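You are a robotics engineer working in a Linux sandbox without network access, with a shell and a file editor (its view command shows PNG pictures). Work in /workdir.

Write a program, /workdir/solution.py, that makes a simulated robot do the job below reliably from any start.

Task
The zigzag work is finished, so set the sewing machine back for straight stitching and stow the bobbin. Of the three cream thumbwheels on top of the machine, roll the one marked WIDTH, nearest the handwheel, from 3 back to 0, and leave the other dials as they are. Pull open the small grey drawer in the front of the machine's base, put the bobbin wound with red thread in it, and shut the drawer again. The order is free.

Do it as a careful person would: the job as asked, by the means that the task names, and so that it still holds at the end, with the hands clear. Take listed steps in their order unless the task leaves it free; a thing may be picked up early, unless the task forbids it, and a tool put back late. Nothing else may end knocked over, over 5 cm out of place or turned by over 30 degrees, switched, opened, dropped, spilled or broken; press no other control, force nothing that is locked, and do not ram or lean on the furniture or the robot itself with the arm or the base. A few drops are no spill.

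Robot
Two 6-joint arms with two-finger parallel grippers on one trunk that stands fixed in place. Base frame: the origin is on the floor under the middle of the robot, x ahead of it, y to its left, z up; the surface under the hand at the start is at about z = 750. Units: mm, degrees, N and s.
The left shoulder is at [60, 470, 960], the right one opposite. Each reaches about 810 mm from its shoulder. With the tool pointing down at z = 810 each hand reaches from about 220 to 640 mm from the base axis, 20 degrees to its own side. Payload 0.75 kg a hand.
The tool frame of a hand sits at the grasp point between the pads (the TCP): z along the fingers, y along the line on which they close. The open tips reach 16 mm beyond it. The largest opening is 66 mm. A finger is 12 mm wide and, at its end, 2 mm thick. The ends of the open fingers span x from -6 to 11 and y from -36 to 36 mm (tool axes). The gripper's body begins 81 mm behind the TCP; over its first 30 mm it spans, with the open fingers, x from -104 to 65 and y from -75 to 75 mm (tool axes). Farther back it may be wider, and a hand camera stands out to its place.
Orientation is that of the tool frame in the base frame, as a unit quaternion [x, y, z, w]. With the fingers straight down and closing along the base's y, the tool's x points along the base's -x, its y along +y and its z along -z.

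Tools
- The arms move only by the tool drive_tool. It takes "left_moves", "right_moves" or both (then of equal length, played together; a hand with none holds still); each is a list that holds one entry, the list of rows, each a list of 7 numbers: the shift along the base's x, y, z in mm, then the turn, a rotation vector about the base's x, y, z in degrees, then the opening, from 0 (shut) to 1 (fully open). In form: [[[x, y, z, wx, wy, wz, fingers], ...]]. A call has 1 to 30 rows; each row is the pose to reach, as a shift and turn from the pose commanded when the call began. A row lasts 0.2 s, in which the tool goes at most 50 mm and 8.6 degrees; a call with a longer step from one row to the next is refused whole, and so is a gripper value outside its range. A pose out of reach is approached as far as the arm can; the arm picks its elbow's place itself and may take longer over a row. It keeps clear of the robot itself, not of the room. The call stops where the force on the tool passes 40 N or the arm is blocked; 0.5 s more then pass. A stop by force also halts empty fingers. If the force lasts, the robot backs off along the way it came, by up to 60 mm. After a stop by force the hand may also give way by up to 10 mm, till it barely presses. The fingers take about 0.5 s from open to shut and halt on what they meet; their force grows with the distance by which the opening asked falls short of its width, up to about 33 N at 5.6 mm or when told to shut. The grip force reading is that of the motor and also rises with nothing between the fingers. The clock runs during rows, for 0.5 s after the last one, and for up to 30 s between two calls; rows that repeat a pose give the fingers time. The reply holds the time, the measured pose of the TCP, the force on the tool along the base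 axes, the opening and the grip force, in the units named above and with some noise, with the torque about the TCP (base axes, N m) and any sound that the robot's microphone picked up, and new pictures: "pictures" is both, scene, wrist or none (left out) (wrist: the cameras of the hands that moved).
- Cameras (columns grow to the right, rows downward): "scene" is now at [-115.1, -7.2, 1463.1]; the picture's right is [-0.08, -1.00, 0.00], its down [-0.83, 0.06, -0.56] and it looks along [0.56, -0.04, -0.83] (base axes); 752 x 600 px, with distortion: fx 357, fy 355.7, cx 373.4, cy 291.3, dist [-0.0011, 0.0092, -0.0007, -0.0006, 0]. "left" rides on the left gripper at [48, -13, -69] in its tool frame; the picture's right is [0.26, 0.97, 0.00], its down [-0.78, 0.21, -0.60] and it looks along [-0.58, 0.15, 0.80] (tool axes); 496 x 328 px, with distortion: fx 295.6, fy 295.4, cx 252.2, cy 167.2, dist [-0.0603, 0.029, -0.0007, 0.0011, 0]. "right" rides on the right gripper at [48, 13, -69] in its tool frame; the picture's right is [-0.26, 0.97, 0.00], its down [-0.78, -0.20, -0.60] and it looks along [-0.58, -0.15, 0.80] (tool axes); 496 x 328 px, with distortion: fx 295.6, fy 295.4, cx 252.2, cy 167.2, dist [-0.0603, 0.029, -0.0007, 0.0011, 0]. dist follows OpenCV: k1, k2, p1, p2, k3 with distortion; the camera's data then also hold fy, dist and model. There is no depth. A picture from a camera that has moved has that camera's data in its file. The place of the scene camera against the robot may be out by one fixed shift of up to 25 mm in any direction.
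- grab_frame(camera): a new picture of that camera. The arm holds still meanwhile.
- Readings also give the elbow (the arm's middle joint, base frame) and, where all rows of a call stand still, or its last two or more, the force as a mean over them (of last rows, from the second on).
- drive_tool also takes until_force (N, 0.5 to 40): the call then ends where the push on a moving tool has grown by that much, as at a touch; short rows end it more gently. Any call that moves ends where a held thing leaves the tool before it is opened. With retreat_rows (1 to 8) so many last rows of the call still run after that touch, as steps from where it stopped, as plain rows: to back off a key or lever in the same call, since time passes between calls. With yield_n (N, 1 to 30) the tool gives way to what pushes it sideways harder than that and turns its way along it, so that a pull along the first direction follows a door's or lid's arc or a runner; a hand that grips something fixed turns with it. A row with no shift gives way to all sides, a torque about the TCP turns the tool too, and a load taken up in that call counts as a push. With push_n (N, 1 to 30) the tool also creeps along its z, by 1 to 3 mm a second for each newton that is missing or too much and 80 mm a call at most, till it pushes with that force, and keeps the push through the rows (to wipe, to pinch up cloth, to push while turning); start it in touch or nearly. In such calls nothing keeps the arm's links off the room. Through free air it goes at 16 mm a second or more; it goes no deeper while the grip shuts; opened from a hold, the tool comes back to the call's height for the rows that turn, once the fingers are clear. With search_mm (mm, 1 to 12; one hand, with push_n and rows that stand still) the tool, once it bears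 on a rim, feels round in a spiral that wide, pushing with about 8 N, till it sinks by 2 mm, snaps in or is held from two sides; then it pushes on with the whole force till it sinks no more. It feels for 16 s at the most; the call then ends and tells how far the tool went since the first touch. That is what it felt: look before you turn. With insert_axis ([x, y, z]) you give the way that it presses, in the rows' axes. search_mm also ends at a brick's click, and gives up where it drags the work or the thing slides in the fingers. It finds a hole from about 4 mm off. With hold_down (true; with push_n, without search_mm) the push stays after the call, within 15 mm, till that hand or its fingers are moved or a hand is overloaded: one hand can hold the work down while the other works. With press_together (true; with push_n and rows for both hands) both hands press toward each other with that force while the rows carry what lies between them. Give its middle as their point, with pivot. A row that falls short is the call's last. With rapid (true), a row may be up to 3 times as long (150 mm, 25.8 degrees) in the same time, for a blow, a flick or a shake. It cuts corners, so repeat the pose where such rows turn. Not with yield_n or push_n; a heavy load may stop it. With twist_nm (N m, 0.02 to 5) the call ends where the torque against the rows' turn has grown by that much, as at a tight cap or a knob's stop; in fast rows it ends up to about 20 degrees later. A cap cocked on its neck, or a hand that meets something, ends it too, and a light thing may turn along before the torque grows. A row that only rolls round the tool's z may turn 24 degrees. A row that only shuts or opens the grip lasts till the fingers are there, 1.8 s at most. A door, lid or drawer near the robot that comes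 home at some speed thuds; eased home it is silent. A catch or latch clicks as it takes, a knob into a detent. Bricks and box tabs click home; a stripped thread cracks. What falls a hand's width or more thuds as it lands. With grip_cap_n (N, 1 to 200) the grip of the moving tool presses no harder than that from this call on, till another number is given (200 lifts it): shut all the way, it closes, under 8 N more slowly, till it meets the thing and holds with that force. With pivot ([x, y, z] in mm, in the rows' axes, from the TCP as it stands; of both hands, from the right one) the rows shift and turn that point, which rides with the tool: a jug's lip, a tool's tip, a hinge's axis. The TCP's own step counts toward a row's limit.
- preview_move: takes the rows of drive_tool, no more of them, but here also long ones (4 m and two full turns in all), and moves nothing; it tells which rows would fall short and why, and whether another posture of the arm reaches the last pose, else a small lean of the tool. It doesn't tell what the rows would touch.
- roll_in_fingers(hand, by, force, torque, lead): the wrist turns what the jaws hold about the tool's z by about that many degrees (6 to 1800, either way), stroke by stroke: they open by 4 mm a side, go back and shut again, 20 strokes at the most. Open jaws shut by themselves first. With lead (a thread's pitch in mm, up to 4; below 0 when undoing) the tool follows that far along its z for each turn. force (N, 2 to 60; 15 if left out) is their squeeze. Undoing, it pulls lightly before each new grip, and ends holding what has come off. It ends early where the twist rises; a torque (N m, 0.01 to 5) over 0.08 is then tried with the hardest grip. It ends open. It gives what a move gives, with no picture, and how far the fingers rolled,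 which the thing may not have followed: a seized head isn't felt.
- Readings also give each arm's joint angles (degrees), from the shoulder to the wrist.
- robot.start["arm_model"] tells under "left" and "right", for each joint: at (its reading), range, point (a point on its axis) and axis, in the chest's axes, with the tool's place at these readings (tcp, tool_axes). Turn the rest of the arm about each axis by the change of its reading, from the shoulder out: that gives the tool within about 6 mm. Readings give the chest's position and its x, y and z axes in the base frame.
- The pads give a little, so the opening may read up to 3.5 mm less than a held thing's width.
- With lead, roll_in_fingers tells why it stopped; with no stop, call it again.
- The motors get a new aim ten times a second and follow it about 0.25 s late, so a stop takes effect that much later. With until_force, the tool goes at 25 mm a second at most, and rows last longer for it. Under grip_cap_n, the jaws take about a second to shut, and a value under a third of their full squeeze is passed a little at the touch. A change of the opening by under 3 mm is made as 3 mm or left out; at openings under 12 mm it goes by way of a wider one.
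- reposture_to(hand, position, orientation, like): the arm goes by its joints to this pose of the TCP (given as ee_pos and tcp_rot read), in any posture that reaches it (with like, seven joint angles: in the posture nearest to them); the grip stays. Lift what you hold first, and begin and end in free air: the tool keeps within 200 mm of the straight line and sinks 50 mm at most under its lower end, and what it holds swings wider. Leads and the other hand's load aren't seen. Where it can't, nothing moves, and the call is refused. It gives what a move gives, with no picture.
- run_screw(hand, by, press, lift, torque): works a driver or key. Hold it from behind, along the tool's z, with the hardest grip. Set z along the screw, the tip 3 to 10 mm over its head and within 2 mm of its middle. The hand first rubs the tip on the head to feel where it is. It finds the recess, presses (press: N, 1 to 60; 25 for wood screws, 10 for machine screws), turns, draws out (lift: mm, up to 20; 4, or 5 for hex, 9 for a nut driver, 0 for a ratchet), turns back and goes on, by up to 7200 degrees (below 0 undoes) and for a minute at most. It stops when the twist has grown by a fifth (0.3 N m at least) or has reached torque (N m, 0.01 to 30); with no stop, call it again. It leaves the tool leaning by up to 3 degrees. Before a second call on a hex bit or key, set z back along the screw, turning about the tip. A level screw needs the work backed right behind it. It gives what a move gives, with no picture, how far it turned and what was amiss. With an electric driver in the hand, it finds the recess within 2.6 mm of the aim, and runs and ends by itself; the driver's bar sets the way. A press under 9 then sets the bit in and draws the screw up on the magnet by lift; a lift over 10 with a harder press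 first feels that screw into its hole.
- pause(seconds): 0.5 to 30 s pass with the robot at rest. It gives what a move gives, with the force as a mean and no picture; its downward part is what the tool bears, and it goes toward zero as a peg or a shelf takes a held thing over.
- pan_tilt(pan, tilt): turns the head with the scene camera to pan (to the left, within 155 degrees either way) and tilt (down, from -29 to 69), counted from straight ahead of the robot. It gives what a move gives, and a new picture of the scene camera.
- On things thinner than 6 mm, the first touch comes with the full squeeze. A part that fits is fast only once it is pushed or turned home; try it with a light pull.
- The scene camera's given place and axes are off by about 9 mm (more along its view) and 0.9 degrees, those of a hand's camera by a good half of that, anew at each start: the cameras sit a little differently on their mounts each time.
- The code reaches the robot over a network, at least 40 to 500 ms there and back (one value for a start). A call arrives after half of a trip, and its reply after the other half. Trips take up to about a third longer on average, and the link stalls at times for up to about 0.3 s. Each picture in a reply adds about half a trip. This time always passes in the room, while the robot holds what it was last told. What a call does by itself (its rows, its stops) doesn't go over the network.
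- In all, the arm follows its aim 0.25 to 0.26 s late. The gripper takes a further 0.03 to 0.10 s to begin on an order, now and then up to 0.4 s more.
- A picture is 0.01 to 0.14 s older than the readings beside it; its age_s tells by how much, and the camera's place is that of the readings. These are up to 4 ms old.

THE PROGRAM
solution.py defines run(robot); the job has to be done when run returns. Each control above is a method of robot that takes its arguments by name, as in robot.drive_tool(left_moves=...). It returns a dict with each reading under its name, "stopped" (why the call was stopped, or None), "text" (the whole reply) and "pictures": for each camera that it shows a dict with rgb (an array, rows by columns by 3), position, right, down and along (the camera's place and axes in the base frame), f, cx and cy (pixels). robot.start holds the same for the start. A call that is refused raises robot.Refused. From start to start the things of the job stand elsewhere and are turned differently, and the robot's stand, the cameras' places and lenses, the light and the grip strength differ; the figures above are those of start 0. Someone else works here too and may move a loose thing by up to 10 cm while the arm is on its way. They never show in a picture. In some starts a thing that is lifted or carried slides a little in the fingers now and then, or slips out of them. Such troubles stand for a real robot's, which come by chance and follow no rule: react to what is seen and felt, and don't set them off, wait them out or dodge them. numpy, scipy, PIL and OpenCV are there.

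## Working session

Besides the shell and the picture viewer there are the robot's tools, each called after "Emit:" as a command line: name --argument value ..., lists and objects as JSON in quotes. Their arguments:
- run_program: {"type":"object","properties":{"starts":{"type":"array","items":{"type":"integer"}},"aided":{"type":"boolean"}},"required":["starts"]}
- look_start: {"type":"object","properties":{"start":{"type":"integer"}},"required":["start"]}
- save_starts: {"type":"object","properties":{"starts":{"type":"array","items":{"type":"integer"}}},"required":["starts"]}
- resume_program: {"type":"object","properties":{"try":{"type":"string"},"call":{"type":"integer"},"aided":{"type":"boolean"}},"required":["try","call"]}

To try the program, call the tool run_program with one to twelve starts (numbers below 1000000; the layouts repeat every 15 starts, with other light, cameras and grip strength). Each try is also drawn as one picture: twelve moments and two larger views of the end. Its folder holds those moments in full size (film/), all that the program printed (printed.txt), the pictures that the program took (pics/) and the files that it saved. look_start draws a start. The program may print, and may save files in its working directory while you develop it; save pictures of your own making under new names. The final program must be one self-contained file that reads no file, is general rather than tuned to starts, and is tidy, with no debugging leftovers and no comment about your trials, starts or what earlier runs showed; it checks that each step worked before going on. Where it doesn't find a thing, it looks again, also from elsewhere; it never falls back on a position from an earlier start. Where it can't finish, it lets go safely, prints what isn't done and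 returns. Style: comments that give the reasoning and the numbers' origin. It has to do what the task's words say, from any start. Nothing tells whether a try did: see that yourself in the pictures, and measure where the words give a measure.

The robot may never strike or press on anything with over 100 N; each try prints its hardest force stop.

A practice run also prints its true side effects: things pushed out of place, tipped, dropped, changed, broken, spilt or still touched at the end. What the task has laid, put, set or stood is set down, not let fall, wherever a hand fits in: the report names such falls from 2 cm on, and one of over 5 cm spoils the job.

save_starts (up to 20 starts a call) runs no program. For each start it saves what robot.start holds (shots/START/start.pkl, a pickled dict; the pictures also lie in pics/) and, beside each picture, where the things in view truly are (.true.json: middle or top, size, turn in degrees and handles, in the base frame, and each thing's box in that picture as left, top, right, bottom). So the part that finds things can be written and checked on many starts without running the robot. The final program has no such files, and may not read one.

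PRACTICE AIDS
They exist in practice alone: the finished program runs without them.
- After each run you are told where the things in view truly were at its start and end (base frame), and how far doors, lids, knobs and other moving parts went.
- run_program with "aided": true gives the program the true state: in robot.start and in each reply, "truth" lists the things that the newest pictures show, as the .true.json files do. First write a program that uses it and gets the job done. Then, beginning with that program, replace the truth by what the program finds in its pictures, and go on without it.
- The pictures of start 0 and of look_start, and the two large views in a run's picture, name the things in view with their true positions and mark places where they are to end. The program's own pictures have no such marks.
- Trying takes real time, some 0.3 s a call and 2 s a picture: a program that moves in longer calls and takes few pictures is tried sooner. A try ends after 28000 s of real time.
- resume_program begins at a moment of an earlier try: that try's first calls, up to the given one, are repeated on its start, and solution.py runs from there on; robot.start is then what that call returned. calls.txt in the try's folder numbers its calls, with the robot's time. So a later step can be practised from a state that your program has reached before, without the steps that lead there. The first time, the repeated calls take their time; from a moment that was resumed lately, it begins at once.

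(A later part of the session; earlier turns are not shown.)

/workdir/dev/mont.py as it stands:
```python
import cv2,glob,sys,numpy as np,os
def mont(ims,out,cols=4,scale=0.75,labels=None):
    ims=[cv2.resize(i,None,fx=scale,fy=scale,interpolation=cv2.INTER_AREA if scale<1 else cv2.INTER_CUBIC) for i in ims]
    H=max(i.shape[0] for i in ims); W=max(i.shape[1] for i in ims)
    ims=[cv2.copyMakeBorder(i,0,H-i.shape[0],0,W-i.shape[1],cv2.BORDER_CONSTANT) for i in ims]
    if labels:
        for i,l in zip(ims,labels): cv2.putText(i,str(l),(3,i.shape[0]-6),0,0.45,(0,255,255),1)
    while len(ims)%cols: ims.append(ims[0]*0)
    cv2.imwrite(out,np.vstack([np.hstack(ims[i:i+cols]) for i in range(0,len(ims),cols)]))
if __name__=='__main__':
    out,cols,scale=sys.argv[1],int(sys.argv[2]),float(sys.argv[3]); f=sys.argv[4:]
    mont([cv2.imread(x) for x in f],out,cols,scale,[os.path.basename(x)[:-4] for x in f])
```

```bash
cd /workdir/dev && cat p4_job.py; cat logwrap*; cat mk.sh nt.sh sh.py dv.py
```

```text
# ---------------------------------------------------------------- the job

REST = vec(300, 470, 1142)  # the left fingertips out of the way and out of the head camera's view
LANE_X = -175.0  # in the machine's frame: here the gripper passes the machine's front in any attitude
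PULL = 85.0  # of the drawer's 95 mm of travel
BOBBIN_SEAT = vec(64, -8, DRAWER_FLOOR)  # middle of the floor that the open drawer shows

# Points on the gripper in the tool's frame: fingers, their rail, camera and bracket, wrist.
GRIPPER = np.array([
    *itertools.product((0, 9), (-19, 19), (16,)), *itertools.product((-11, 15), (-32, 32), (-14,)),
    *itertools.product((-22, 22), (-45, 45), (-50,)), *itertools.product((-25, 25), (-75, 75), (-81, -111)),
    *itertools.product((65,), (-35, 35), (-60, -111)), *itertools.product((-104,), (-30, 30), (-90, -125, -160)),
    *itertools.product((-35, 35), (-35, 35), (-150, -200, -250, -300))], float)
# Boxes in the machine's frame, by two corners: base, needle and pillar, upper arm, open drawer.
OBSTACLES = np.array([[(-80, -197, 0), (80, 197, 72)], [(-77, -215, 0), (64, -46, 305)],
                      [(-30, -46, 0), (64, 165, 305)], [(-62, -46, 174), (64, 186, 305)],
                      [(-87 - PULL, -40, 0), (-80, 90, 62)], [(-105 - PULL, 0, 0), (-80, 50, 42)]], float)


class Job:
    def __init__(self, robot):
        self.robot = robot
        self.hands = [Hand(robot, "left"), Hand(robot, "right")]
        self.busy = None  # the hand that is away from its rest
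        self.machine = None
        self.heading = 0.0

    def axes(self, yaw=0.0, tilt=0.0, roll=0.0):
        return attitude(self.heading + yaw, tilt, roll)

    def nearer_hand(self, point):
        return self.hands[0 if self.machine(point)[1] > -20 else 1]

    # ---- to and from the machine

    def gate(self, hand):
        """Half rolled and well clear of the machine; from here the wrist turns the right way."""
        hand.reach(self.machine((-210, hand.sign * 190, 245)), self.axes(0, 10, hand.sign * 90), 25, 35)

    def start_work(self, hand):
        if self.busy is not hand:
            self.clear_hands()
            self.busy = hand
            self.gate(hand)

    def back_off(self, hand, by=50):
        """Draw the fingers out along their length, then come forward into the lane."""
        hand.reach(hand.tip - by * hand.pose.R[:, 2], hand.pose.R, 15)
        x, y, z = self.machine.inverse()(hand.tip)
        hand.reach(self.machine((min(x, LANE_X), y, max(z, 130))), hand.pose.R, 20)

    def clear_hands(self):
        hand = self.busy
        if hand:
            self.back_off(hand)
            if hand.pose.R[:, 0] @ self.machine.R[:, 0] > -0.5:
                self.gate(hand)
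            self.busy = None
        for hand in self.hands:
            hand.grip = 1.0
            if np.linalg.norm(hand.tip - REST * (1, hand.sign, 1)) > 40:
                hand.reach(REST * (1, hand.sign, 1), attitude(), 25, 35)

    # ---- the head camera

    def scene_views(self):
        """Pictures that show the machine, each with its pose: the head as it is, then turned."""
        self.clear_hands()
        for head in (None, (0, 50), (25, 50), (-25, 50), (0, 35)):
            reply = (self.robot.pan_tilt(pan=head[0], tilt=head[1]) if head
                     else self.robot.grab_frame(camera="scene"))
            picture = Picture(reply["pictures"]["scene"])
            within_reach = picture.camera.inverse() @ Frame(t=(500, 0, TABLE_Z))
            seen, agree, count = picture.find(MACHINE, within_reach, (150, 300, 0), 20, Z, 1.5, 2.0)
            if agree > 0.7 and count > 0.6 * len(MACHINE):
                yield picture, seen

    def find_machine(self):
        for picture, seen in self.scene_views():
            found = picture.camera @ seen
            self.heading = math.degrees(math.atan2(found.R[1, 0], found.R[0, 0]))
            self.machine = Frame(turn(self.heading * Z), (*found.t[:2], TABLE_Z))
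            return
        raise Trouble("the head camera does not find the sewing machine")

    def spot_bobbin(self, dropped_at=None):
        """The bobbin's place in the machine's frame, and whether it stands on a flange."""
        for picture, seen in self.scene_views():
            place = find_bobbin(picture, seen, (-20, 50), (240, 600))
            if place is not None:
                return place, True
            if dropped_at is not None:
                place = find_bobbin(picture, seen, dropped_at, (200, 200), upright=False)
                if place is not None:
                    return place, False
        raise Trouble("the red bobbin is not to be seen")

    # ---- the WIDTH wheel

    def zero_width(self):
        """Roll the wheel's rim away from the handwheel with the shut fingertips, up to its stop."""
        hand = self.busy = self.nearer_hand(WHEEL_AXLE - 100 * Y)
        axes = self.axes(0, 22)  # square to the sloping top
        down, along = axes[:, 2], self.machine.R[:, 1]
        rim = vec(-42.2, -103, 298.5)  # near the end of the slot where the stroke begins

        hand.set_gap(FULL_GAP)
        hand.reach(self.machine((-130, -95, 370)), self.axes(0, 12), 10, 35)
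        machine = self.machine = hand.look("the machine", MACHINE, self.machine, 50)
        hand.set_gap(0)
        for give in (7, 7, 10, 13, None):  # 3 to 0 is 23 mm of rim, about what one stroke rolls
            hand.reach(machine(rim + 8 * Y) - 32 * down, axes, 4)
            machine = hand.look("the WIDTH wheel", WHEEL, machine)
            angle = wheel_angle(hand.picture(), hand.in_camera(machine))
            if angle is not None and abs(angle) < 2:
                return
            if give is None:
                raise Trouble("the WIDTH wheel does not show 0")
            for height in (16, 7):
                hand.reach(machine(rim) - height * down, axes, 1.5)
                machine = hand.look("the WIDTH wheel", WHEEL, machine)
            hand.press(down, machine(rim), give)
            for _ in range(6):
                missing = (machine(rim + 25 * Y) - hand.tip) @ along
                if missing < 1:
                    break
                hand.shift(min(missing + 1, 15) * along, step=2)
            hand.shift(-45 * down, step=10)

    # ---- the drawer
    #
    # The camera is turned toward the machine (roll 180): it then sees the handle against the
    # table, and the bracket on the gripper's other side stays clear of the machine.

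    def see_drawer(self, hand, pulled):
        self.start_work(hand)
        hand.set_gap(FULL_GAP)
        drawer = Frame(self.machine.R, self.machine(HANDLE_SHUT - pulled * X))
        if pulled:
            hand.reach(drawer((10, 0, 85)), self.axes(0, 25, 180), 10)
            return hand.look("the open drawer", OPEN_DRAWER, drawer, 25)
        hand.reach(drawer((-60, 0, 100)), self.axes(0, 40, 180), 10)
        drawer = hand.look("the drawer's handle", HANDLE, drawer, 45)
        hand.reach(drawer((-30, 0, 38)), self.axes(0, 30, 180), 5)
        return hand.look("the drawer's handle", HANDLE, drawer, 12)

    def face_handle(self, hand, drawer):
        """Stand with the open fingers level with the handle and 6 mm before it."""
        for tip, within in (((-14, 0, 14), 5), ((-14, 0, -13), 2)):
            hand.reach(drawer(tip), self.axes(0, 15, 180), within)
            drawer = hand.look("the drawer's handle", HANDLE, drawer)
        return drawer

    def grip_handle(self, hand, drawer):
        """Take the U by the outsides of its legs, 51 mm apart, 4 mm before the drawer's front."""
        hand.reach(drawer((8, 0, -14.3)), self.axes(0, 15, 180), 2, 8, 3)
        hand.set_gap(0)
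        if not 43 < hand.gap < 53:
            raise Trouble("the fingers have missed the drawer's handle")

    def leave_handle(self, hand):
        hand.set_gap(FULL_GAP)
        hand.reach(hand.tip + self.machine.R @ (-18, 0, 30), hand.pose.R, 8, 12)

    def open_drawer(self):
        hand = self.nearer_hand(HANDLE_SHUT)
        out = -self.machine.R[:, 0]
        self.shut = drawer = self.face_handle(hand, self.see_drawer(hand, 0))
        self.machine = self.shut @ Frame(t=-HANDLE_SHUT)
        self.grip_handle(hand, drawer)
        start = hand.tip
        for _ in range(5):
            missing = PULL - (hand.tip - start) @ out
            if missing < 3:
                break
            hand.shift(min(missing, 60) * out, step=6)
        drawer = Frame(drawer.R, drawer.t + hand.tip - start)
        self.leave_handle(hand)
        drawer = hand.look("the open drawer", OPEN_DRAWER, drawer)
        if (drawer.t - self.shut.t) @ out < PULL - 10:
            raise Trouble("the drawer has not come out")

    def shut_drawer(self):
        hand = self.nearer_hand(HANDLE_SHUT)
        inward = self.machine.R[:, 0]
        drawer = self.see_drawer(hand, PULL)
        for give in (6, 12, 18):
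            drawer = self.face_handle(hand, drawer)
            self.grip_handle(hand, drawer)
            home = hand.tip + ((self.shut.t - drawer.t) @ inward) * inward
            for _ in range(4):
                missing = (home - hand.tip) @ inward - 8
                if missing < 3:
                    break
                hand.shift(min(missing, 50) * inward, step=6)
            hand.press(inward, home, give, 0.75)  # slowly, to ease it home
            hand.shift(-give / 2 * inward)
            self.leave_handle(hand)
            drawer = hand.look("the drawer's handle", HANDLE, self.shut)
            if (self.shut.t - drawer.t) @ inward < 2:
                return
        raise Trouble("the drawer does not go fully home")

    # ---- the bobbin

    def pick_axes(self, hand, place):
        """The attitude for a place on the table that keeps the gripper clear of the machine."""
        def merit(choice):
            yaw, tilt, roll = choice
            body = (GRIPPER - TIP) @ attitude(yaw, tilt, roll + yaw).T
            points = np.vstack([place + body + lift * Z for lift in (0, 40, 80)])
            outside = np.maximum(OBSTACLES[:, :1] - points, points - OBSTACLES[:, 1:])
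            room = np.linalg.norm(outside.clip(0), axis=2) + outside.max(axis=2).clip(None, 0)
            return min(room.min(), 25) - 0.1 * tilt - 0.02 * abs(abs(roll) - 135)

        rolls = hand.sign * np.arange(45, 166, 15)  # the wrist joint ends at 175 degrees
        yaw, tilt, roll = max(itertools.product(range(-90, 91, 45), (0, 10, 20, 30), rolls), key=merit)
        return self.axes(yaw, tilt, roll + yaw)

    def pick(self, hand, place, upright):
        """Go down on the bobbin by sight and grip it.  False if it is not (or no longer) there."""
        axes = self.pick_axes(hand, place)
        above = self.machine(place) + 70 * Z + 70 * axes[:, 0]
        x, y, z = self.machine.inverse()(above)
        hand.reach(self.machine((min(x, LANE_X), y, 130)), axes, 20, 35)
        hand.reach(above, axes, 10)
        seen = find_bobbin(hand.picture(), hand.in_camera(self.machine), place, (45, 45), upright)
        if seen is None:
            return False
        bobbin = Frame(self.machine.R, self.machine(seen))
        hand.set_gap(44)
        for height, within in ((50, 5), (22, 2.5), (2.5, 1.5)):
            hand.reach(bobbin(height * Z), axes, within, 10, 3)
            bobbin = self.resight(hand, bobbin, upright)
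            if bobbin is None:
                return False
        hand.reach(bobbin(2.5 * Z), axes, 2.5, 10, 2)
        hand.set_gap(0, 15)
        return hand.gap > 6

    def resight(self, hand, bobbin, upright):
        picture = hand.picture()
        if upright:
            return hand.locate(picture, BOBBIN, bobbin, 14, 0.2)
        seen = find_bobbin(picture, hand.in_camera(bobbin), (0, 0), (20, 20), upright)
        return None if seen is None else Frame(bobbin.R, bobbin(seen))

    def carry(self, hand, drawer):
        """Low over the table to the drawer's side, over its 51 mm wall, and down on its floor."""
        axes = self.axes(0, 15, 180)
        seat = self.machine.inverse()(drawer(BOBBIN_SEAT))
        x, y, _ = self.machine.inverse()(hand.tip)
        hand.reach(hand.tip + 20 * Z, hand.pose.R, 6, 10)
        if abs(y - seat[1]) > 130:
            hand.reach(self.machine((min(x, seat[0] - 15), y, 22)), hand.pose.R, 10, 15)
            x, y = seat[0] - 10, seat[1] + math.copysign(120, y - seat[1])
            hand.reach(self.machine((x, y, 25)), axes, 10, 15)
        hand.reach(self.machine((x, y, 68)), hand.pose.R, 4, 12)
        hand.reach(self.machine((*seat[:2], 66)), axes, 5, 12)
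        hand.reach(drawer(BOBBIN_SEAT + 15 * Z), axes, 4, 10)
        hand.reach(drawer(BOBBIN_SEAT + 2.5 * Z), axes, 2, 5, 3)
        hand.set_gap(hand.gap + 14)
        hand.reach(drawer(BOBBIN_SEAT + 60 * Z), axes, 10, 12)

    def bobbin_in_drawer(self, hand, drawer):
        """The red shows only from the side, so look in from aslant, if need be from both sides."""
        floor = drawer @ Frame(t=DRAWER_FLOOR * Z)
        hand.set_gap(FULL_GAP)
        hand.reach(drawer((20, 0, 65)), self.axes(0, 15, 180), 15)
        hand.reach(drawer((20, hand.sign * 60, 55)), self.axes(0, 0, hand.sign * 110), 10)
        return find_bobbin(hand.picture(), hand.in_camera(floor), (68, 0), (40, 52), False) is not None

    def stow_bobbin(self, place):
        hand, upright, dropped_at = self.nearer_hand(place), True, None
        drawer = self.see_drawer(hand, PULL)
        self.machine = Frame(drawer.R, self.machine.t + (drawer(-HANDLE_SHUT) - self.machine.t) * Z)
        for _ in range(6):
            self.start_work(hand)
            self.back_off(hand, 0)
            if self.pick(hand, place, upright):
                try:
                    self.carry(hand, drawer)
                except Trouble:
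                    if hand.gap > 6:
                        raise
                    dropped_at = self.machine.inverse()(hand.tip)
                    hand.set_gap(44)
                    self.back_off(hand)
                if self.bobbin_in_drawer(hand, drawer):
                    return
            place, upright = self.spot_bobbin(dropped_at)
        raise Trouble("the bobbin could not be taken to the drawer")


def run(robot):
    job = Job(robot)
    try:
        job.find_machine()
        place, _ = job.spot_bobbin()
        job.zero_width()
        job.open_drawer()
        job.stow_bobbin(place)
        job.shut_drawer()
    except Trouble as trouble:
        print("Not done:", trouble)
    job.clear_hands()


import pickle, sys, traceback
np.set_printoptions(precision=1, suppress=True, linewidth=200)
NOTES = []
class Log:
    def __init__(s, robot):
        s.r = robot; s.start = robot.start; s.Refused = robot.Refused; s.items = [('start', {}, robot.start)]
    def __getattr__(s, name):
        f = getattr(s.r, name)
        def g(**kw):
            out = f(**kw); s.items.append((name, kw, out))
            extra = [l for l in out['text'].split('\n') if l.startswith('heard')]
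            if extra or out.get('stopped'): note('!!', extra, out.get('stopped'))
            return out
        return g
def note(*a):
    NOTES.append('%3d ' % (len(LOG.items) - 1) + ' '.join(str(x) for x in a))
def tr(r):
    out = []
    for t in r.get('truth') or []:
        if t['name'] in ('stitch width dial', 'accessory drawer') and 'now' in t: out.append('%s=%s' % (t['name'][-4:], t['now']))
        if t['name'] == 'bobbin' and not (t['yaw'] == -90 and t['centre'][2] in (776, 814)) and t['centre'][0] < 630: out.append('bob=%s t%s' % (t['centre'], t['tilt']))
    return ' '.join(out)
def wrap(cls, name, after):
    f = getattr(cls, name) if isinstance(cls, type) else cls[name]
    def g(*a, **k):
        try: out = f(*a, **k)
        except Trouble as e:
            note(name, 'TROUBLE', e); raise
        after(out, *a, **k); return out
    if isinstance(cls, type): setattr(cls, name, g)
    else: cls[name] = g
SHOTS = []
wrap(Picture, 'find', lambda o, s, ol, p, span, *a, **k: (note('  find', len(ol), span, 'agree %.2f n %d' % o[1:]), SHOTS.append((len(LOG.items) - 1, 'find', len(ol), p.R, p.t, o[0].R, o[0].t, s.free))))
wrap(Hand, 'locate', lambda o, s, pic, ol, fr, *a, **k: note('  locate', s.side[0], None if o is None else (o.t, o.t - fr.t, 'tip', o.inverse()(s.tip), 'skew', turn_vector(s.skew)), tr(s.reply)))
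wrap(Hand, 'reach', lambda o, s, tip, axes, *a, **k: note('  reach', s.side[0], tip, 'err', s.tip - tip, 'F', s.reply[s.side + '_wrist_force'], 'gap', s.gap))
wrap(Hand, 'shift', lambda o, s, by, *a, **k: note('      shift', s.side[0], vec(*by), 'tip', s.tip, 'F', s.reply[s.side + '_wrist_force']))
wrap(Hand, 'press', lambda o, s, way, point, *a, **k: note('  press', s.tip - point, 'F', s.reply[s.side + '_wrist_force']))
wrap(Hand, 'set_gap', lambda o, s, *a, **k: note('  gap', a, s.gap, s.reply[s.side + '_finger_force']))
wrap(globals(), 'wheel_angle', lambda o, pic, m: (note('wheel_angle', o, tr(LOG.items[-1][2])), SHOTS.append((len(LOG.items) - 1, 'wheel', 0, m.R, m.t, o, None, pic.free))))
wrap(globals(), 'find_bobbin', lambda o, pic, g, *a, **k: (note('find_bobbin', o, a, tr(LOG.items[-1][2])), SHOTS.append((len(LOG.items) - 1, 'bobbin', (a, k), g.R, g.t, o, None, pic.free))))
for _n in [n for n, f in vars(Job).items() if callable(f) and n not in ('__init__', 'axes', 'nearer_hand', 'scene_views', 'resight')]:
    wrap(Job, _n, lambda o, s, *a, _n=_n, **k: note('==', _n, o if not isinstance(o, Frame) else o.t, 't', LOG.items[-1][2].get('t')) if _n != 'pick_axes' else note('== pick_axes', o[:, 0], o[:, 2]))
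_run = run
def run(robot):
    global LOG
    LOG = Log(robot); NOTES.clear(); SHOTS.clear()
    try: _run(LOG)
    finally:
        pickle.dump(LOG.items, open('log.pkl', 'wb')); open('notes.txt', 'w').write('\n'.join(NOTES) + '\n')
        pickle.dump([s[:-1] + (np.packbits(s[-1]),) for s in SHOTS], open('shots.pkl', 'wb'))
#!/bin/sh
cd /workdir/dev
if [ "$1" = final ]; then cat p0_head.py p1_vision.py p2_model.py p3_hand.py p4_job.py > ../solution.py
else cat p1_vision.py p2_model.py p3_hand.py p4_job.py logwrap.py > ../solution.py; fi
python3 -c "import ast;ast.parse(open('../solution.py').read())"
#!/bin/sh
sed 's/array(\(\[[^]]*\]\))/\1/g; s/  */ /g' /workdir/runs/$1_*/notes.txt
from dv import *
exec(open('p2_model.py').read())
run=sys.argv[1]; lo,hi=int(sys.argv[2]),int(sys.argv[3]); ims=[];lab=[]
OL={len(o):o for o in (MACHINE,WHEEL,HANDLE,OPEN_DRAWER,BOBBIN)}
for s in shots(run):
    if not lo<=s['i']<=hi: continue
    if s['kind']=='find' and s['arg'] in OL: im=draw(s['pic'],OL[s['arg']],s['out'],1)
    else:
        im=(255*(s['pic'].rgb[...,::-1]/255)**.7).astype(np.uint8).copy()
        if s['kind']=='bobbin' and s['out'] is not None: cv2.circle(im,tuple(s['pic'].project(s['pose'](s['out']+6*Z)).astype(int).tolist()),28,(255,0,255),1)
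    if s['cam']=='scene': im=im[100:428,100:596].copy()
    ims.append(im); lab.append('%d %s %s'%(s['i'],s['kind'],s['out'] if s['kind']!='find' else ''))
mont(ims,'../v/a.png',int(sys.argv[4]) if len(sys.argv)>4 else 3,float(sys.argv[5]) if len(sys.argv)>5 else 1,lab)
import pickle, time, glob, json, sys
from p1_vision import *
from mont import mont
from scipy.optimize import least_squares
np.set_printoptions(precision=1,suppress=True,linewidth=200)
def draw(pic,outline,pose,k=2,gamma=0.7,im=None):
    if im is None:
        im=(255*(pic.rgb[...,::-1]/255)**gamma).astype(np.uint8); im[pic.free==0]//=2; im=cv2.resize(im,None,fx=k,fy=k,interpolation=cv2.INTER_CUBIC)
    _,px,n,m,f=pic.match(outline,pose,2.5)
    for p,nn,mm,ff in zip(px,n,m,f):
        if np.abs(p).max()<2000:
            q=((p+.5)*k-.5); c=(0,255,0) if ff and abs(mm)<1.3 else (0,0,255)
            cv2.line(im,tuple(np.rint(q*16).astype(int)),tuple(np.rint((q+nn*2.5)*16).astype(int)),c,1,cv2.LINE_AA,4)
    return im
def calibrate(build,params,views,sig,reaches=(4,3,2.5,2.5),psig=2.0,fixed=()):
    """views: list of [pic,pose,(pose prior)] ; build(params)->outline of constant length"""
    keys=[k for k in params if k not in fixed]; x0=np.array([params[k] for k in keys],float); x=x0.copy()
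    B=lambda x: build({**params,**dict(zip(keys,x))})
    d=np.zeros((len(views),6)); pr=np.diag(np.r_[np.ones(3)/sig[0],np.ones(3)/sig[1]]**2)
    for reach in reaches:
        o=B(x); os_=[B(x+1e-3*e) for e in np.eye(len(x))]; piv=o[:,:3].mean(0)
        S=np.diag(np.ones(len(x))/psig**2); b=-S@(x-x0); keep=[]; res=[]
        for v,dd in zip(views,d):
            pic,p0=v[:2]; P=p0.moved(dd[:3],dd[3:],piv)
            _,px,n,m,f=pic.match(o,P,reach)
            Jp=np.stack([((pic.trace(o,p0.moved((dd+1e-3*e)[:3],(dd+1e-3*e)[3:],piv))[1]-px)*n).sum(1)/1e-3 for e in np.eye(6)],1)
            Jx=np.stack([((pic.trace(oo,P)[1]-px)*n).sum(1)/1e-3 if len(oo)==len(o) else 0*m for oo in os_],1)
            w=f/(1+(m/(0.3*reach))**2)
            A=Jp.T*w@Jp+pr; C=Jp.T*w@Jx; g=Jp.T*w@m-pr@dd; Ai=np.linalg.inv(A)
            S=S+Jx.T*w@Jx-C.T@Ai@C; b=b+Jx.T*w@m-C.T@Ai@g; keep.append((Ai,C,g)); res+=list(m[f])
        dx=np.linalg.solve(S,b); x=x+dx
        for dd,(Ai,C,g) in zip(d,keep): dd+=Ai@(g-C@dx)
        print('reach',reach,'n',len(res),'mad',np.median(np.abs(res)).round(2),'rms',np.std(res).round(2))
    sd=np.sqrt(np.diag(np.linalg.inv(S)))
    print(', '.join(f'{k}={v:.2f}({s:.2f})' for k,v,s in zip(keys,x,sd)))
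    return {**params,**dict(zip(keys,x))},[v[1].moved(dd[:3],dd[3:],piv) for v,dd in zip(views,d)]
def tool(r,side): return Frame(Rotation.from_quat(r[side+'_tcp_rot']).as_matrix(),r[side+'_ee_pos'])
def log(run): return pickle.load(open(glob.glob(f'/workdir/runs/{run}_*/log.pkl')[0],'rb'))
def shots(run):
    d=glob.glob(f'/workdir/runs/{run}_*')[0]; L=pickle.load(open(d+'/log.pkl','rb')); out=[]
    for i,kind,arg,R,t,o1,o2,free in pickle.load(open(d+'/shots.pkl','rb')):
        if i==0: continue
        P=L[i][2].get('pictures') or {}
        if not P: continue
        cam=list(P)[0]; pic=Picture(P[cam]); pic.free=np.unpackbits(free)[:pic.free.size].reshape(pic.free.shape)
        out.append(dict(i=i,kind=kind,arg=arg,pose=Frame(R,t),out=Frame(o1,o2) if kind=='find' else o1,pic=pic,cam=cam,reply=L[i][2]))
    return out
```

```bash
cd /workdir/dev && ./mk.sh && ls ../runs
```

```text
002_start0
003_start0
006_start0
007_start0
008_start0
009_start0
010_start0
```

Emit:
run_program --starts '[1,2,3,8,14,5]' --aided true

```text
start 1: the program crashed; ended at 237 s after 144 calls; force stops 2, the hardest at 40 N; side effects: accessory drawer is still touched; picture: runs/011_start1/film.png
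truly, at the start (base frame, mm): stitch width dial middle [459.0, -93.0, 1020.0], turned to 43.8 degrees (shut 0.0, open 88.0); accessory drawer middle [466.0, 25.0, 778.0], slid to 0.0 (shut 0.0, open 95.0); bobbin middle [435.0, 315.0, 756.0], turned 24.0 degrees; handwheel middle [504.0, -203.0, 987.0], turned to -0.0 degrees (shut 0.0, open 360.0); sewing pedal middle [449.0, -400.0, 787.0], turned to -0.0 degrees (shut 0.0, open 12.0); winder spindle middle [494.0, -112.0, 1054.0], turned to 0.0 degrees (shut 0.0, open 360.0); thread tension dial middle [458.0, 105.0, 1020.0], turned to 41.1 degrees (shut 0.0, open 110.0); foot control middle [450.0, -400.0, 763.0], turned -90.0 degrees; stitch length dial middle [431.0, -90.0, 984.0], turned to 100.0 degrees (shut 0.0, open 200.0); felt pen middle [289.0, 650.0, 756.0], turned -90.0 degrees; pen cap middle [228.0, 650.0, 757.0], turned -90.0 degrees; stitch selector dial middle [431.0, -121.0, 904.0], turned to 60.0 degrees (shut 0.0, open 180.0)
truly, at the end (base frame, mm): stitch width dial middle [459.0, -92.0, 1020.0], turned to -0.0 degrees (shut 0.0, open 88.0); accessory drawer middle [451.0, 25.0, 778.0], slid to 15.0 (shut 0.0, open 95.0); reverse lever middle [432.0, -73.0, 910.0], slid to -0.0 (shut 0.0, open 20.0); sewing machine middle [500.0, 0.0, 902.0], turned -90.0 degrees; presser foot middle [500.0, 141.0, 855.0], slid to 8.0 (shut 0.0, open 9.0); stitch selector dial middle [431.0, -121.0, 904.0], turned to 60.0 degrees (shut 0.0, open 180.0); stitch length dial middle [431.0, -90.0, 984.0], turned to 100.0 degrees (shut 0.0, open 200.0); needle position dial middle [458.0, 18.0, 1020.0], turned to 24.0 degrees (shut 0.0, open 48.0); power switch middle [485.0, -196.0, 855.0], slid to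 -0.0 (shut 0.0, open 9.0); thread tension dial middle [458.0, 105.0, 1020.0], turned to 41.1 degrees (shut 0.0, open 110.0); spool cap middle [528.0, -2.0, 1042.0], turned -134.0 degrees; spool pin middle [528.0, -23.0, 1042.0], turned to -0.0 degrees (shut 0.0, open 80.0); carrying handle middle [541.0, 8.0, 1040.0], turned to -0.0 degrees (shut 0.0, open 90.0); thread spool middle [528.0, -34.0, 1041.0], turned -180.0 degrees; winder spindle middle [494.0, -112.0, 1054.0], turned to -0.0 degrees (shut 0.0, open 360.0); handwheel middle [504.0, -203.0, 987.0], turned to 0.0 degrees (shut 0.0, open 360.0)
truly, parts that move: stitch width dial turns from 0 (shut) to 88 (open) degrees: 43.8 at the start, -0 to 43.9 on the way, -0 at the end; accessory drawer slides from 0 (shut) to 95 (open) mm: 0 at the start, 0 to 85.2 on the way, 15 at the end; handwheel turns from 0 (shut) to 360 (open) degrees: -0 at the start, -0 to -0 on the way, 0 at the end; sewing pedal turns from 0 (shut) to 12 (open) degrees: -0 at the start, -0 to -0 on the way, -0 at the end; winder spindle turns from 0 (shut) to 360 (open) degrees: 0 at the start, 0 to 0 on the way, -0 at the end; thread tension dial turns from 0 (shut) to 110 (open) degrees: 41.1 at the start, 41.1 to 41.1 on the way, 41.1 at the end; stitch length dial turns from 0 (shut) to 200 (open) degrees: 100 at the start, 100 to 100 on the way, 100 at the end; stitch selector dial turns from 0 (shut) to 180 (open) degrees: 60 at the start, 60 to 60 on the way, 60 at the end
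Not done: the left hand stopped in row 5 (left hand): the force on the tool passed its limit at 40 N (the readings are from after the stop); the commanded pose is now the measured one
Traceback (most recent call last):
  File "solution.py", line 820, in run
    try: _run(LOG)
         ~~~~^^^^^
  File "solution.py", line 771, in run
    job.clear_hands()
    ~~~~~~~~~~~~~~~^^
  File "solution.py", line 799, in g
    try: out = f(*a, **k)
               ~^^^^^^^^^
  File "solution.py", line 520, in clear_hands
    self.back_off(hand)
    ~~~~~~~~~~~~~^^^^^^
  File "solution.py", line 799, in g
    try: out = f(*a, **k)
               ~^^^^^^^^^
  File "solution.py", line 513, in back_off
    hand.reach(hand.tip - by * hand.pose.R[:, 2], hand.pose.R, 15)
    ~~~~~~~~~~^^^^^^^^^^^^^^^^^^^^^^^^^^^^^^^^^^^^^^^^^^^^^^^^^^^^
  File "solution.py", line 799, in g
    try: out = f(*a, **k)
               ~^^^^^^^^^
  File "solution.py", line 399, in reach
    self.shift(tip - self.tip, step=step)
    ~~~~~~~~~~^^^^^^^^^^^^^^^^^^^^^^^^^^^
  File "solution.py", line 799, in g
    try: out = f(*a, **k)
               ~^^^^^^^^^
  File "solution.py", line 385, in shift
    raise Trouble(f"the {self.side} hand {stopped}")
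<run_path>.Trouble: the left hand stopped in row 4 (left hand): the force on the tool passed its limit at 40 N (the readings are from after the stop); the commanded pose is now the measured one

start 2: the program ran to its end; ended at 216 s after 151 calls; force stops 0; side effects: none; picture: runs/011_start2/film.png
truly, at the start (base frame, mm): stitch width dial middle [459.0, -93.0, 1020.0], turned to 43.8 degrees (shut 0.0, open 88.0); accessory drawer middle [466.0, 25.0, 778.0], slid to 0.0 (shut 0.0, open 95.0); bobbin middle [468.0, 368.0, 756.0], turned -63.0 degrees; thread take-up lever middle [441.0, 151.0, 1022.0], slid to 0.0 (shut 0.0, open 34.0); thread tension dial middle [458.0, 105.0, 1020.0], turned to 41.1 degrees (shut 0.0, open 110.0); needle position dial middle [458.0, 18.0, 1020.0], turned to 24.0 degrees (shut 0.0, open 48.0); spool cap middle [528.0, -2.0, 1042.0], turned -91.0 degrees; carrying handle middle [541.0, 8.0, 1040.0], turned to -0.0 degrees (shut 0.0, open 90.0); spool pin middle [528.0, -23.0, 1042.0], turned to -0.0 degrees (shut 0.0, open 80.0); stitch length dial middle [431.0, -90.0, 984.0], turned to 100.0 degrees (shut 0.0, open 200.0); thread spool middle [528.0, -34.0, 1041.0], turned -180.0 degrees; winder spindle middle [494.0, -112.0, 1054.0], turned to 0.0 degrees (shut 0.0, open 360.0); handwheel middle [504.0, -203.0, 987.0], turned to -0.0 degrees (shut 0.0, open 360.0); reverse lever middle [432.0, -73.0, 910.0], slid to -0.0 (shut 0.0, open 20.0); sewing pedal middle [449.0, -400.0, 787.0], turned to -0.0 degrees (shut 0.0, open 12.0); sewing machine middle [500.0, 0.0, 902.0], turned -90.0 degrees
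truly, at the end (base frame, mm): stitch width dial middle [459.0, -92.0, 1020.0], turned to -0.0 degrees (shut 0.0, open 88.0); accessory drawer middle [466.0, 25.0, 778.0], slid to 0.0 (shut 0.0, open 95.0); handwheel middle [504.0, -202.0, 987.0], turned to 0.0 degrees (shut 0.0, open 360.0); sewing pedal middle [449.0, -400.0, 787.0], turned to -0.0 degrees (shut 0.0, open 12.0); thread tension dial middle [458.0, 105.0, 1020.0], turned to 41.1 degrees (shut 0.0, open 110.0); winder spindle middle [494.0, -112.0, 1054.0], turned to -0.0 degrees (shut 0.0, open 360.0); felt pen middle [289.0, 650.0, 756.0], turned -90.0 degrees; foot control middle [450.0, -400.0, 763.0], turned -90.0 degrees; pen cap middle [228.0, 650.0, 757.0], turned -90.0 degrees
truly, parts that move: stitch width dial turns from 0 (shut) to 88 (open) degrees: 43.8 at the start, -0 to 43.8 on the way, -0 at the end; accessory drawer slides from 0 (shut) to 95 (open) mm: 0 at the start, 0 to 85.5 on the way, 0 at the end; thread take-up lever slides from 0 (shut) to 34 (open) mm: 0 at the start, 0 to 0.1 on the way, 0.1 at the end; thread tension dial turns from 0 (shut) to 110 (open) degrees: 41.1 at the start, 41.1 to 41.1 on the way, 41.1 at the end; needle position dial turns from 0 (shut) to 48 (open) degrees: 24 at the start, 24 to 24 on the way, 24 at the end; carrying handle turns from 0 (shut) to 90 (open) degrees: -0 at the start, -0 to -0 on the way, -0 at the end; spool pin turns from 0 (shut) to 80 (open) degrees: -0 at the start, -0 to -0 on the way, -0 at the end; stitch length dial turns from 0 (shut) to 200 (open) degrees: 100 at the start, 100 to 100 on the way, 100 at the end

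start 3: the program ran to its end; ended at 298 s after 185 calls; force stops 0; side effects: none; picture: runs/011_start3/film.png
truly, at the start (base frame, mm): stitch width dial middle [409.0, -93.0, 1020.0], turned to 43.8 degrees (shut 0.0, open 88.0); accessory drawer middle [416.0, 25.0, 778.0], slid to 0.0 (shut 0.0, open 95.0); bobbin middle [415.0, 309.0, 756.0], turned -125.0 degrees; handwheel middle [454.0, -203.0, 987.0], turned to -0.0 degrees (shut 0.0, open 360.0); sewing pedal middle [399.0, -400.0, 787.0], turned to -0.0 degrees (shut 0.0, open 12.0); winder spindle middle [444.0, -112.0, 1054.0], turned to 0.0 degrees (shut 0.0, open 360.0); thread tension dial middle [408.0, 105.0, 1020.0], turned to 41.1 degrees (shut 0.0, open 110.0); foot control middle [400.0, -400.0, 763.0], turned -90.0 degrees; stitch length dial middle [381.0, -90.0, 984.0], turned to 100.0 degrees (shut 0.0, open 200.0); power switch middle [435.0, -196.0, 855.0], slid to -0.0 (shut 0.0, open 9.0); stitch selector dial middle [381.0, -121.0, 904.0], turned to 60.0 degrees (shut 0.0, open 180.0); felt pen middle [239.0, 650.0, 756.0], turned -90.0 degrees
truly, at the end (base frame, mm): stitch width dial middle [409.0, -93.0, 1020.0], turned to -0.0 degrees (shut 0.0, open 88.0); accessory drawer middle [416.0, 25.0, 778.0], slid to 0.0 (shut 0.0, open 95.0); handwheel middle [455.0, -203.0, 987.0], turned to -0.0 degrees (shut 0.0, open 360.0); sewing pedal middle [399.0, -400.0, 787.0], turned to -0.0 degrees (shut 0.0, open 12.0); winder spindle middle [444.0, -113.0, 1054.0], turned to 0.0 degrees (shut 0.0, open 360.0); thread tension dial middle [408.0, 105.0, 1020.0], turned to 41.1 degrees (shut 0.0, open 110.0); foot control middle [400.0, -400.0, 763.0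], turned -90.0 degrees; stitch length dial middle [381.0, -91.0, 984.0], turned to 100.0 degrees (shut 0.0, open 200.0); power switch middle [436.0, -196.0, 855.0], slid to -0.0 (shut 0.0, open 9.0); felt pen middle [239.0, 650.0, 756.0], turned -90.0 degrees; stitch selector dial middle [381.0, -121.0, 904.0], turned to 60.0 degrees (shut 0.0, open 180.0)
truly, parts that move: stitch width dial turns from 0 (shut) to 88 (open) degrees: 43.8 at the start, -0 to 43.8 on the way, -0 at the end; accessory drawer slides from 0 (shut) to 95 (open) mm: 0 at the start, 0 to 86.9 on the way, 0 at the end; handwheel turns from 0 (shut) to 360 (open) degrees: -0 at the start, -0 to -0 on the way, -0 at the end; sewing pedal turns from 0 (shut) to 12 (open) degrees: -0 at the start, -0 to -0 on the way, -0 at the end; winder spindle turns from 0 (shut) to 360 (open) degrees: 0 at the start, 0 to 0 on the way, 0 at the end; thread tension dial turns from 0 (shut) to 110 (open) degrees: 41.1 at the start, 41.1 to 41.1 on the way, 41.1 at the end; stitch length dial turns from 0 (shut) to 200 (open) degrees: 100 at the start, 100 to 100 on the way, 100 at the end; power switch slides from 0 (shut) to 9 (open) mm: -0 at the start, -0 to -0 on the way, -0 at the end

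start 8: the program ran to its end; ended at 141 s after 92 calls; force stops 0; side effects: bobbin red on the floor; bobbin red was dropped, not set down; bobbin was let fall 74 cm into its place; picture: runs/011_start8/film.png
truly, at the start (base frame, mm): stitch width dial middle [459.0, -193.0, 1020.0], turned to 43.8 degrees (shut 0.0, open 88.0); accessory drawer middle [466.0, -75.0, 778.0], slid to 0.0 (shut 0.0, open 95.0); bobbin middle [453.0, 279.0, 756.0], turned -11.0 degrees; needle position dial middle [458.0, -82.0, 1020.0], turned to 24.0 degrees (shut 0.0, open 48.0); stitch length dial middle [431.0, -190.0, 984.0], turned to 100.0 degrees (shut 0.0, open 200.0); winder spindle middle [494.0, -212.0, 1054.0], turned to 0.0 degrees (shut 0.0, open 360.0); thread tension dial middle [458.0, 5.0, 1020.0], turned to 41.1 degrees (shut 0.0, open 110.0); spool pin middle [528.0, -123.0, 1042.0], turned to -0.0 degrees (shut 0.0, open 80.0); thread spool middle [528.0, -134.0, 1041.0], turned -180.0 degrees; spool cap middle [528.0, -102.0, 1042.0], turned -91.0 degrees; carrying handle middle [541.0, -92.0, 1040.0], turned to -0.0 degrees (shut 0.0, open 90.0); reverse lever middle [432.0, -173.0, 910.0], slid to -0.0 (shut 0.0, open 20.0); stitch selector dial middle [431.0, -221.0, 904.0], turned to 60.0 degrees (shut 0.0, open 180.0); handwheel middle [504.0, -303.0, 987.0], turned to -0.0 degrees (shut 0.0, open 360.0); sewing machine middle [500.0, -100.0, 902.0], turned -90.0 degrees; felt pen middle [289.0, 550.0, 756.0], turned -90.0 degrees
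truly, at the end (base frame, mm): stitch width dial middle [459.0, -192.0, 1020.0], turned to -0.0 degrees (shut 0.0, open 88.0); accessory drawer middle [379.0, -75.0, 778.0], slid to 86.5 (shut 0.0, open 95.0); bobbin middle [-10.0, 334.0, 6.0], turned 36.0 degrees; accessory drawer top [393.0, -75.0, 770.0], turned -90.0 degrees; handwheel middle [504.0, -303.0, 987.0], turned to -0.0 degrees (shut 0.0, open 360.0); winder spindle middle [494.0, -212.0, 1054.0], turned to 0.0 degrees (shut 0.0, open 360.0); stitch length dial middle [431.0, -190.0, 984.0], turned to 100.0 degrees (shut 0.0, open 200.0); stitch selector dial middle [431.0, -221.0, 904.0], turned to 60.0 degrees (shut 0.0, open 180.0); sewing pedal middle [449.0, -500.0, 787.0], turned to -0.0 degrees (shut 0.0, open 12.0); reverse lever middle [432.0, -173.0, 910.0], slid to -0.0 (shut 0.0, open 20.0); thread spool middle [528.0, -134.0, 1041.0], turned -180.0 degrees; felt pen middle [289.0, 550.0, 756.0], turned -90.0 degrees; foot control middle [450.0, -500.0, 763.0], turned -90.0 degrees; pen cap middle [228.0, 550.0, 757.0], turned -90.0 degrees; spool pin middle [528.0, -123.0, 1042.0], turned to -0.0 degrees (shut 0.0, open 80.0); needle position dial middle [458.0, -82.0, 1020.0], turned to 24.0 degrees (shut 0.0, open 48.0)
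truly, parts that move: stitch width dial turns from 0 (shut) to 88 (open) degrees: 43.8 at the start, -0 to 43.8 on the way, -0 at the end; accessory drawer slides from 0 (shut) to 95 (open) mm: 0 at the start, 0 to 86.5 on the way, 86.5 at the end; needle position dial turns from 0 (shut) to 48 (open) degrees: 24 at the start, 24 to 24 on the way, 24 at the end; stitch length dial turns from 0 (shut) to 200 (open) degrees: 100 at the start, 100 to 100 on the way, 100 at the end; winder spindle turns from 0 (shut) to 360 (open) degrees: 0 at the start, 0 to 0 on the way, 0 at the end; thread tension dial turns from 0 (shut) to 110 (open) degrees: 41.1 at the start, 41.1 to 41.1 on the way, 41.1 at the end; spool pin turns from 0 (shut) to 80 (open) degrees: -0 at the start, -0 to -0 on the way, -0 at the end; carrying handle turns from 0 (shut) to 90 (open) degrees: -0 at the start, -0 to -0 on the way, -0 at the end
Not done: the left hand does not get to its place

start 14: the program crashed; ended at 47 s after 36 calls; force stops 0; side effects: none; picture: runs/011_start14/film.png
truly, at the start (base frame, mm): stitch width dial middle [409.0, -43.0, 1020.0], turned to 43.8 degrees (shut 0.0, open 88.0); accessory drawer middle [416.0, 75.0, 778.0], slid to 0.0 (shut 0.0, open 95.0); bobbin middle [391.0, 367.0, 756.0], turned -128.0 degrees; thread take-up lever middle [391.0, 201.0, 1022.0], slid to 0.0 (shut 0.0, open 34.0); thread tension dial middle [408.0, 155.0, 1020.0], turned to 41.1 degrees (shut 0.0, open 110.0); needle position dial middle [408.0, 68.0, 1020.0], turned to 24.0 degrees (shut 0.0, open 48.0); spool cap middle [478.0, 48.0, 1042.0], turned -91.0 degrees; carrying handle middle [491.0, 58.0, 1040.0], turned to -0.0 degrees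 (shut 0.0, open 90.0); spool pin middle [478.0, 27.0, 1042.0], turned to -0.0 degrees (shut 0.0, open 80.0); thread spool middle [478.0, 16.0, 1041.0], turned -180.0 degrees; winder spindle middle [444.0, -62.0, 1054.0], turned to 0.0 degrees (shut 0.0, open 360.0); stitch length dial middle [381.0, -40.0, 984.0], turned to 100.0 degrees (shut 0.0, open 200.0); reverse lever middle [382.0, -23.0, 910.0], slid to -0.0 (shut 0.0, open 20.0); sewing machine middle [450.0, 50.0, 902.0], turned -90.0 degrees; presser foot middle [450.0, 191.0, 855.0], slid to 8.0 (shut 0.0, open 9.0); handwheel middle [454.0, -153.0, 987.0], turned to -0.0 degrees (shut 0.0, open 360.0)
truly, at the end (base frame, mm): stitch width dial middle [409.0, -43.0, 1020.0], turned to 44.5 degrees (shut 0.0, open 88.0); accessory drawer middle [416.0, 75.0, 778.0], slid to 0.0 (shut 0.0, open 95.0); bobbin middle [391.0, 367.0, 756.0], turned -128.0 degrees; winder spindle middle [444.0, -62.0, 1054.0], turned to -0.0 degrees (shut 0.0, open 360.0); bobbin winder middle [444.0, -62.0, 1045.0], slid to 0.0 (shut 0.0, open 7.0); thread spool middle [478.0, 16.0, 1041.0], turned -180.0 degrees; stitch length dial middle [381.0, -40.0, 984.0], turned to 100.0 degrees (shut 0.0, open 200.0); spool pin middle [478.0, 27.0, 1042.0], turned to -0.0 degrees (shut 0.0, open 80.0); spool cap middle [478.0, 48.0, 1042.0], turned -96.0 degrees; needle position dial middle [408.0, 68.0, 1020.0], turned to 24.0 degrees (shut 0.0, open 48.0); carrying handle middle [491.0, 58.0, 1040.0], turned to -0.0 degrees (shut 0.0, open 90.0); handwheel middle [454.0, -153.0, 987.0], turned to 0.0 degrees (shut 0.0, open 360.0); reverse lever middle [382.0, -23.0, 910.0], slid to -0.0 (shut 0.0, open 20.0); stitch selector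 dial middle [381.0, -71.0, 904.0], turned to 60.0 degrees (shut 0.0, open 180.0); thread tension dial middle [408.0, 155.0, 1020.0], turned to 41.1 degrees (shut 0.0, open 110.0); sewing machine middle [450.0, 50.0, 902.0], turned -90.0 degrees
truly, parts that move: stitch width dial turns from 0 (shut) to 88 (open) degrees: 43.8 at the start, 43.8 to 44.5 on the way, 44.5 at the end; accessory drawer slides from 0 (shut) to 95 (open) mm: 0 at the start, 0 to 0 on the way, 0 at the end; thread take-up lever slides from 0 (shut) to 34 (open) mm: 0 at the start, 0 to 0.1 on the way, 0.1 at the end; thread tension dial turns from 0 (shut) to 110 (open) degrees: 41.1 at the start, 41.1 to 41.1 on the way, 41.1 at the end; needle position dial turns from 0 (shut) to 48 (open) degrees: 24 at the start, 24 to 24 on the way, 24 at the end; carrying handle turns from 0 (shut) to 90 (open) degrees: -0 at the start, -0 to -0 on the way, -0 at the end; spool pin turns from 0 (shut) to 80 (open) degrees: -0 at the start, -0 to -0 on the way, -0 at the end; winder spindle turns from 0 (shut) to 360 (open) degrees: 0 at the start, 0 to 0 on the way, -0 at the end
Not done: the right hand does not get to its place
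Traceback (most recent call last):
  File "solution.py", line 820, in run
    try: _run(LOG)
         ~~~~^^^^^
  File "solution.py", line 771, in run
    job.clear_hands()
    ~~~~~~~~~~~~~~~^^
  File "solution.py", line 799, in g
    try: out = f(*a, **k)
               ~^^^^^^^^^
  File "solution.py", line 520, in clear_hands
    self.back_off(hand)
    ~~~~~~~~~~~~~^^^^^^
  File "solution.py", line 799, in g
    try: out = f(*a, **k)
               ~^^^^^^^^^
  File "solution.py", line 513, in back_off
    hand.reach(hand.tip - by * hand.pose.R[:, 2], hand.pose.R, 15)
    ~~~~~~~~~~^^^^^^^^^^^^^^^^^^^^^^^^^^^^^^^^^^^^^^^^^^^^^^^^^^^^
  File "solution.py", line 799, in g
    try: out = f(*a, **k)
               ~^^^^^^^^^
  File "solution.py", line 403, in reach
    raise Trouble(f"the {self.side} hand does not get to its place")
<run_path>.Trouble: the right hand does not get to its place

start 5: the program ran to its end; ended at 146 s after 99 calls; force stops 0; side effects: none; picture: runs/011_start5/film.png
truly, at the start (base frame, mm): stitch width dial middle [459.0, -93.0, 1020.0], turned to 43.8 degrees (shut 0.0, open 88.0); accessory drawer middle [466.0, 25.0, 778.0], slid to 0.0 (shut 0.0, open 95.0); bobbin middle [469.0, 392.0, 756.0], turned 59.0 degrees; handwheel middle [504.0, -203.0, 987.0], turned to -0.0 degrees (shut 0.0, open 360.0); sewing pedal middle [449.0, -400.0, 787.0], turned to -0.0 degrees (shut 0.0, open 12.0); winder spindle middle [494.0, -112.0, 1054.0], turned to 0.0 degrees (shut 0.0, open 360.0); thread tension dial middle [458.0, 105.0, 1020.0], turned to 41.1 degrees (shut 0.0, open 110.0); foot control middle [450.0, -400.0, 763.0], turned -90.0 degrees; stitch length dial middle [431.0, -90.0, 984.0], turned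 to 100.0 degrees (shut 0.0, open 200.0); felt pen middle [289.0, 650.0, 756.0], turned -90.0 degrees; pen cap middle [228.0, 650.0, 757.0], turned -90.0 degrees; power switch middle [485.0, -196.0, 855.0], slid to -0.0 (shut 0.0, open 9.0); stitch selector dial middle [431.0, -121.0, 904.0], turned to 60.0 degrees (shut 0.0, open 180.0)
truly, at the end (base frame, mm): stitch width dial middle [459.0, -92.0, 1020.0], turned to 11.2 degrees (shut 0.0, open 88.0); accessory drawer middle [466.0, 25.0, 778.0], slid to 0.0 (shut 0.0, open 95.0); bobbin middle [469.0, 392.0, 756.0], turned 59.0 degrees; handwheel middle [504.0, -203.0, 987.0], turned to -0.0 degrees (shut 0.0, open 360.0); sewing pedal middle [449.0, -400.0, 787.0], turned to -0.0 degrees (shut 0.0, open 12.0); thread tension dial middle [458.0, 105.0, 1020.0], turned to 41.1 degrees (shut 0.0, open 110.0); winder spindle middle [494.0, -112.0, 1054.0], turned to 0.0 degrees (shut 0.0, open 360.0); foot control middle [450.0, -400.0, 763.0], turned -90.0 degrees; felt pen middle [289.0, 650.0, 756.0], turned -90.0 degrees; stitch length dial middle [431.0, -90.0, 984.0], turned to 100.0 degrees (shut 0.0, open 200.0); pen cap middle [228.0, 650.0, 757.0], turned -90.0 degrees
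truly, parts that move: stitch width dial turns from 0 (shut) to 88 (open) degrees: 43.8 at the start, 11.2 to 43.9 on the way, 11.2 at the end; accessory drawer slides from 0 (shut) to 95 (open) mm: 0 at the start, 0 to 0 on the way, 0 at the end; handwheel turns from 0 (shut) to 360 (open) degrees: -0 at the start, -0 to -0 on the way, -0 at the end; sewing pedal turns from 0 (shut) to 12 (open) degrees: -0 at the start, -0 to -0 on the way, -0 at the end; winder spindle turns from 0 (shut) to 360 (open) degrees: 0 at the start, 0 to 0 on the way, 0 at the end; thread tension dial turns from 0 (shut) to 110 (open) degrees: 41.1 at the start, 41.1 to 41.1 on the way, 41.1 at the end; stitch length dial turns from 0 (shut) to 200 (open) degrees: 100 at the start, 100 to 100 on the way, 100 at the end; power switch slides from 0 (shut) to 9 (open) mm: -0 at the start, -0 to -0 on the way, -0 at the end
Not done: the WIDTH wheel does not show 0
```

```bash
cd /workdir/dev && cat > nt.sh <<'E'
#!/bin/sh
sed 's/array(\(\[[^]]*\]\))/\1/g; s/  */ /g' /workdir/runs/$1*/notes.txt
E
sed -i "s#runs/{run}_\*#runs/{run}*#g" dv.py; ./nt.sh 011_start1/ | tail -42 | cut -c1-220
```

```text
sed: can't read /workdir/runs/011_start1/*/notes.txt: No such file or directory
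```

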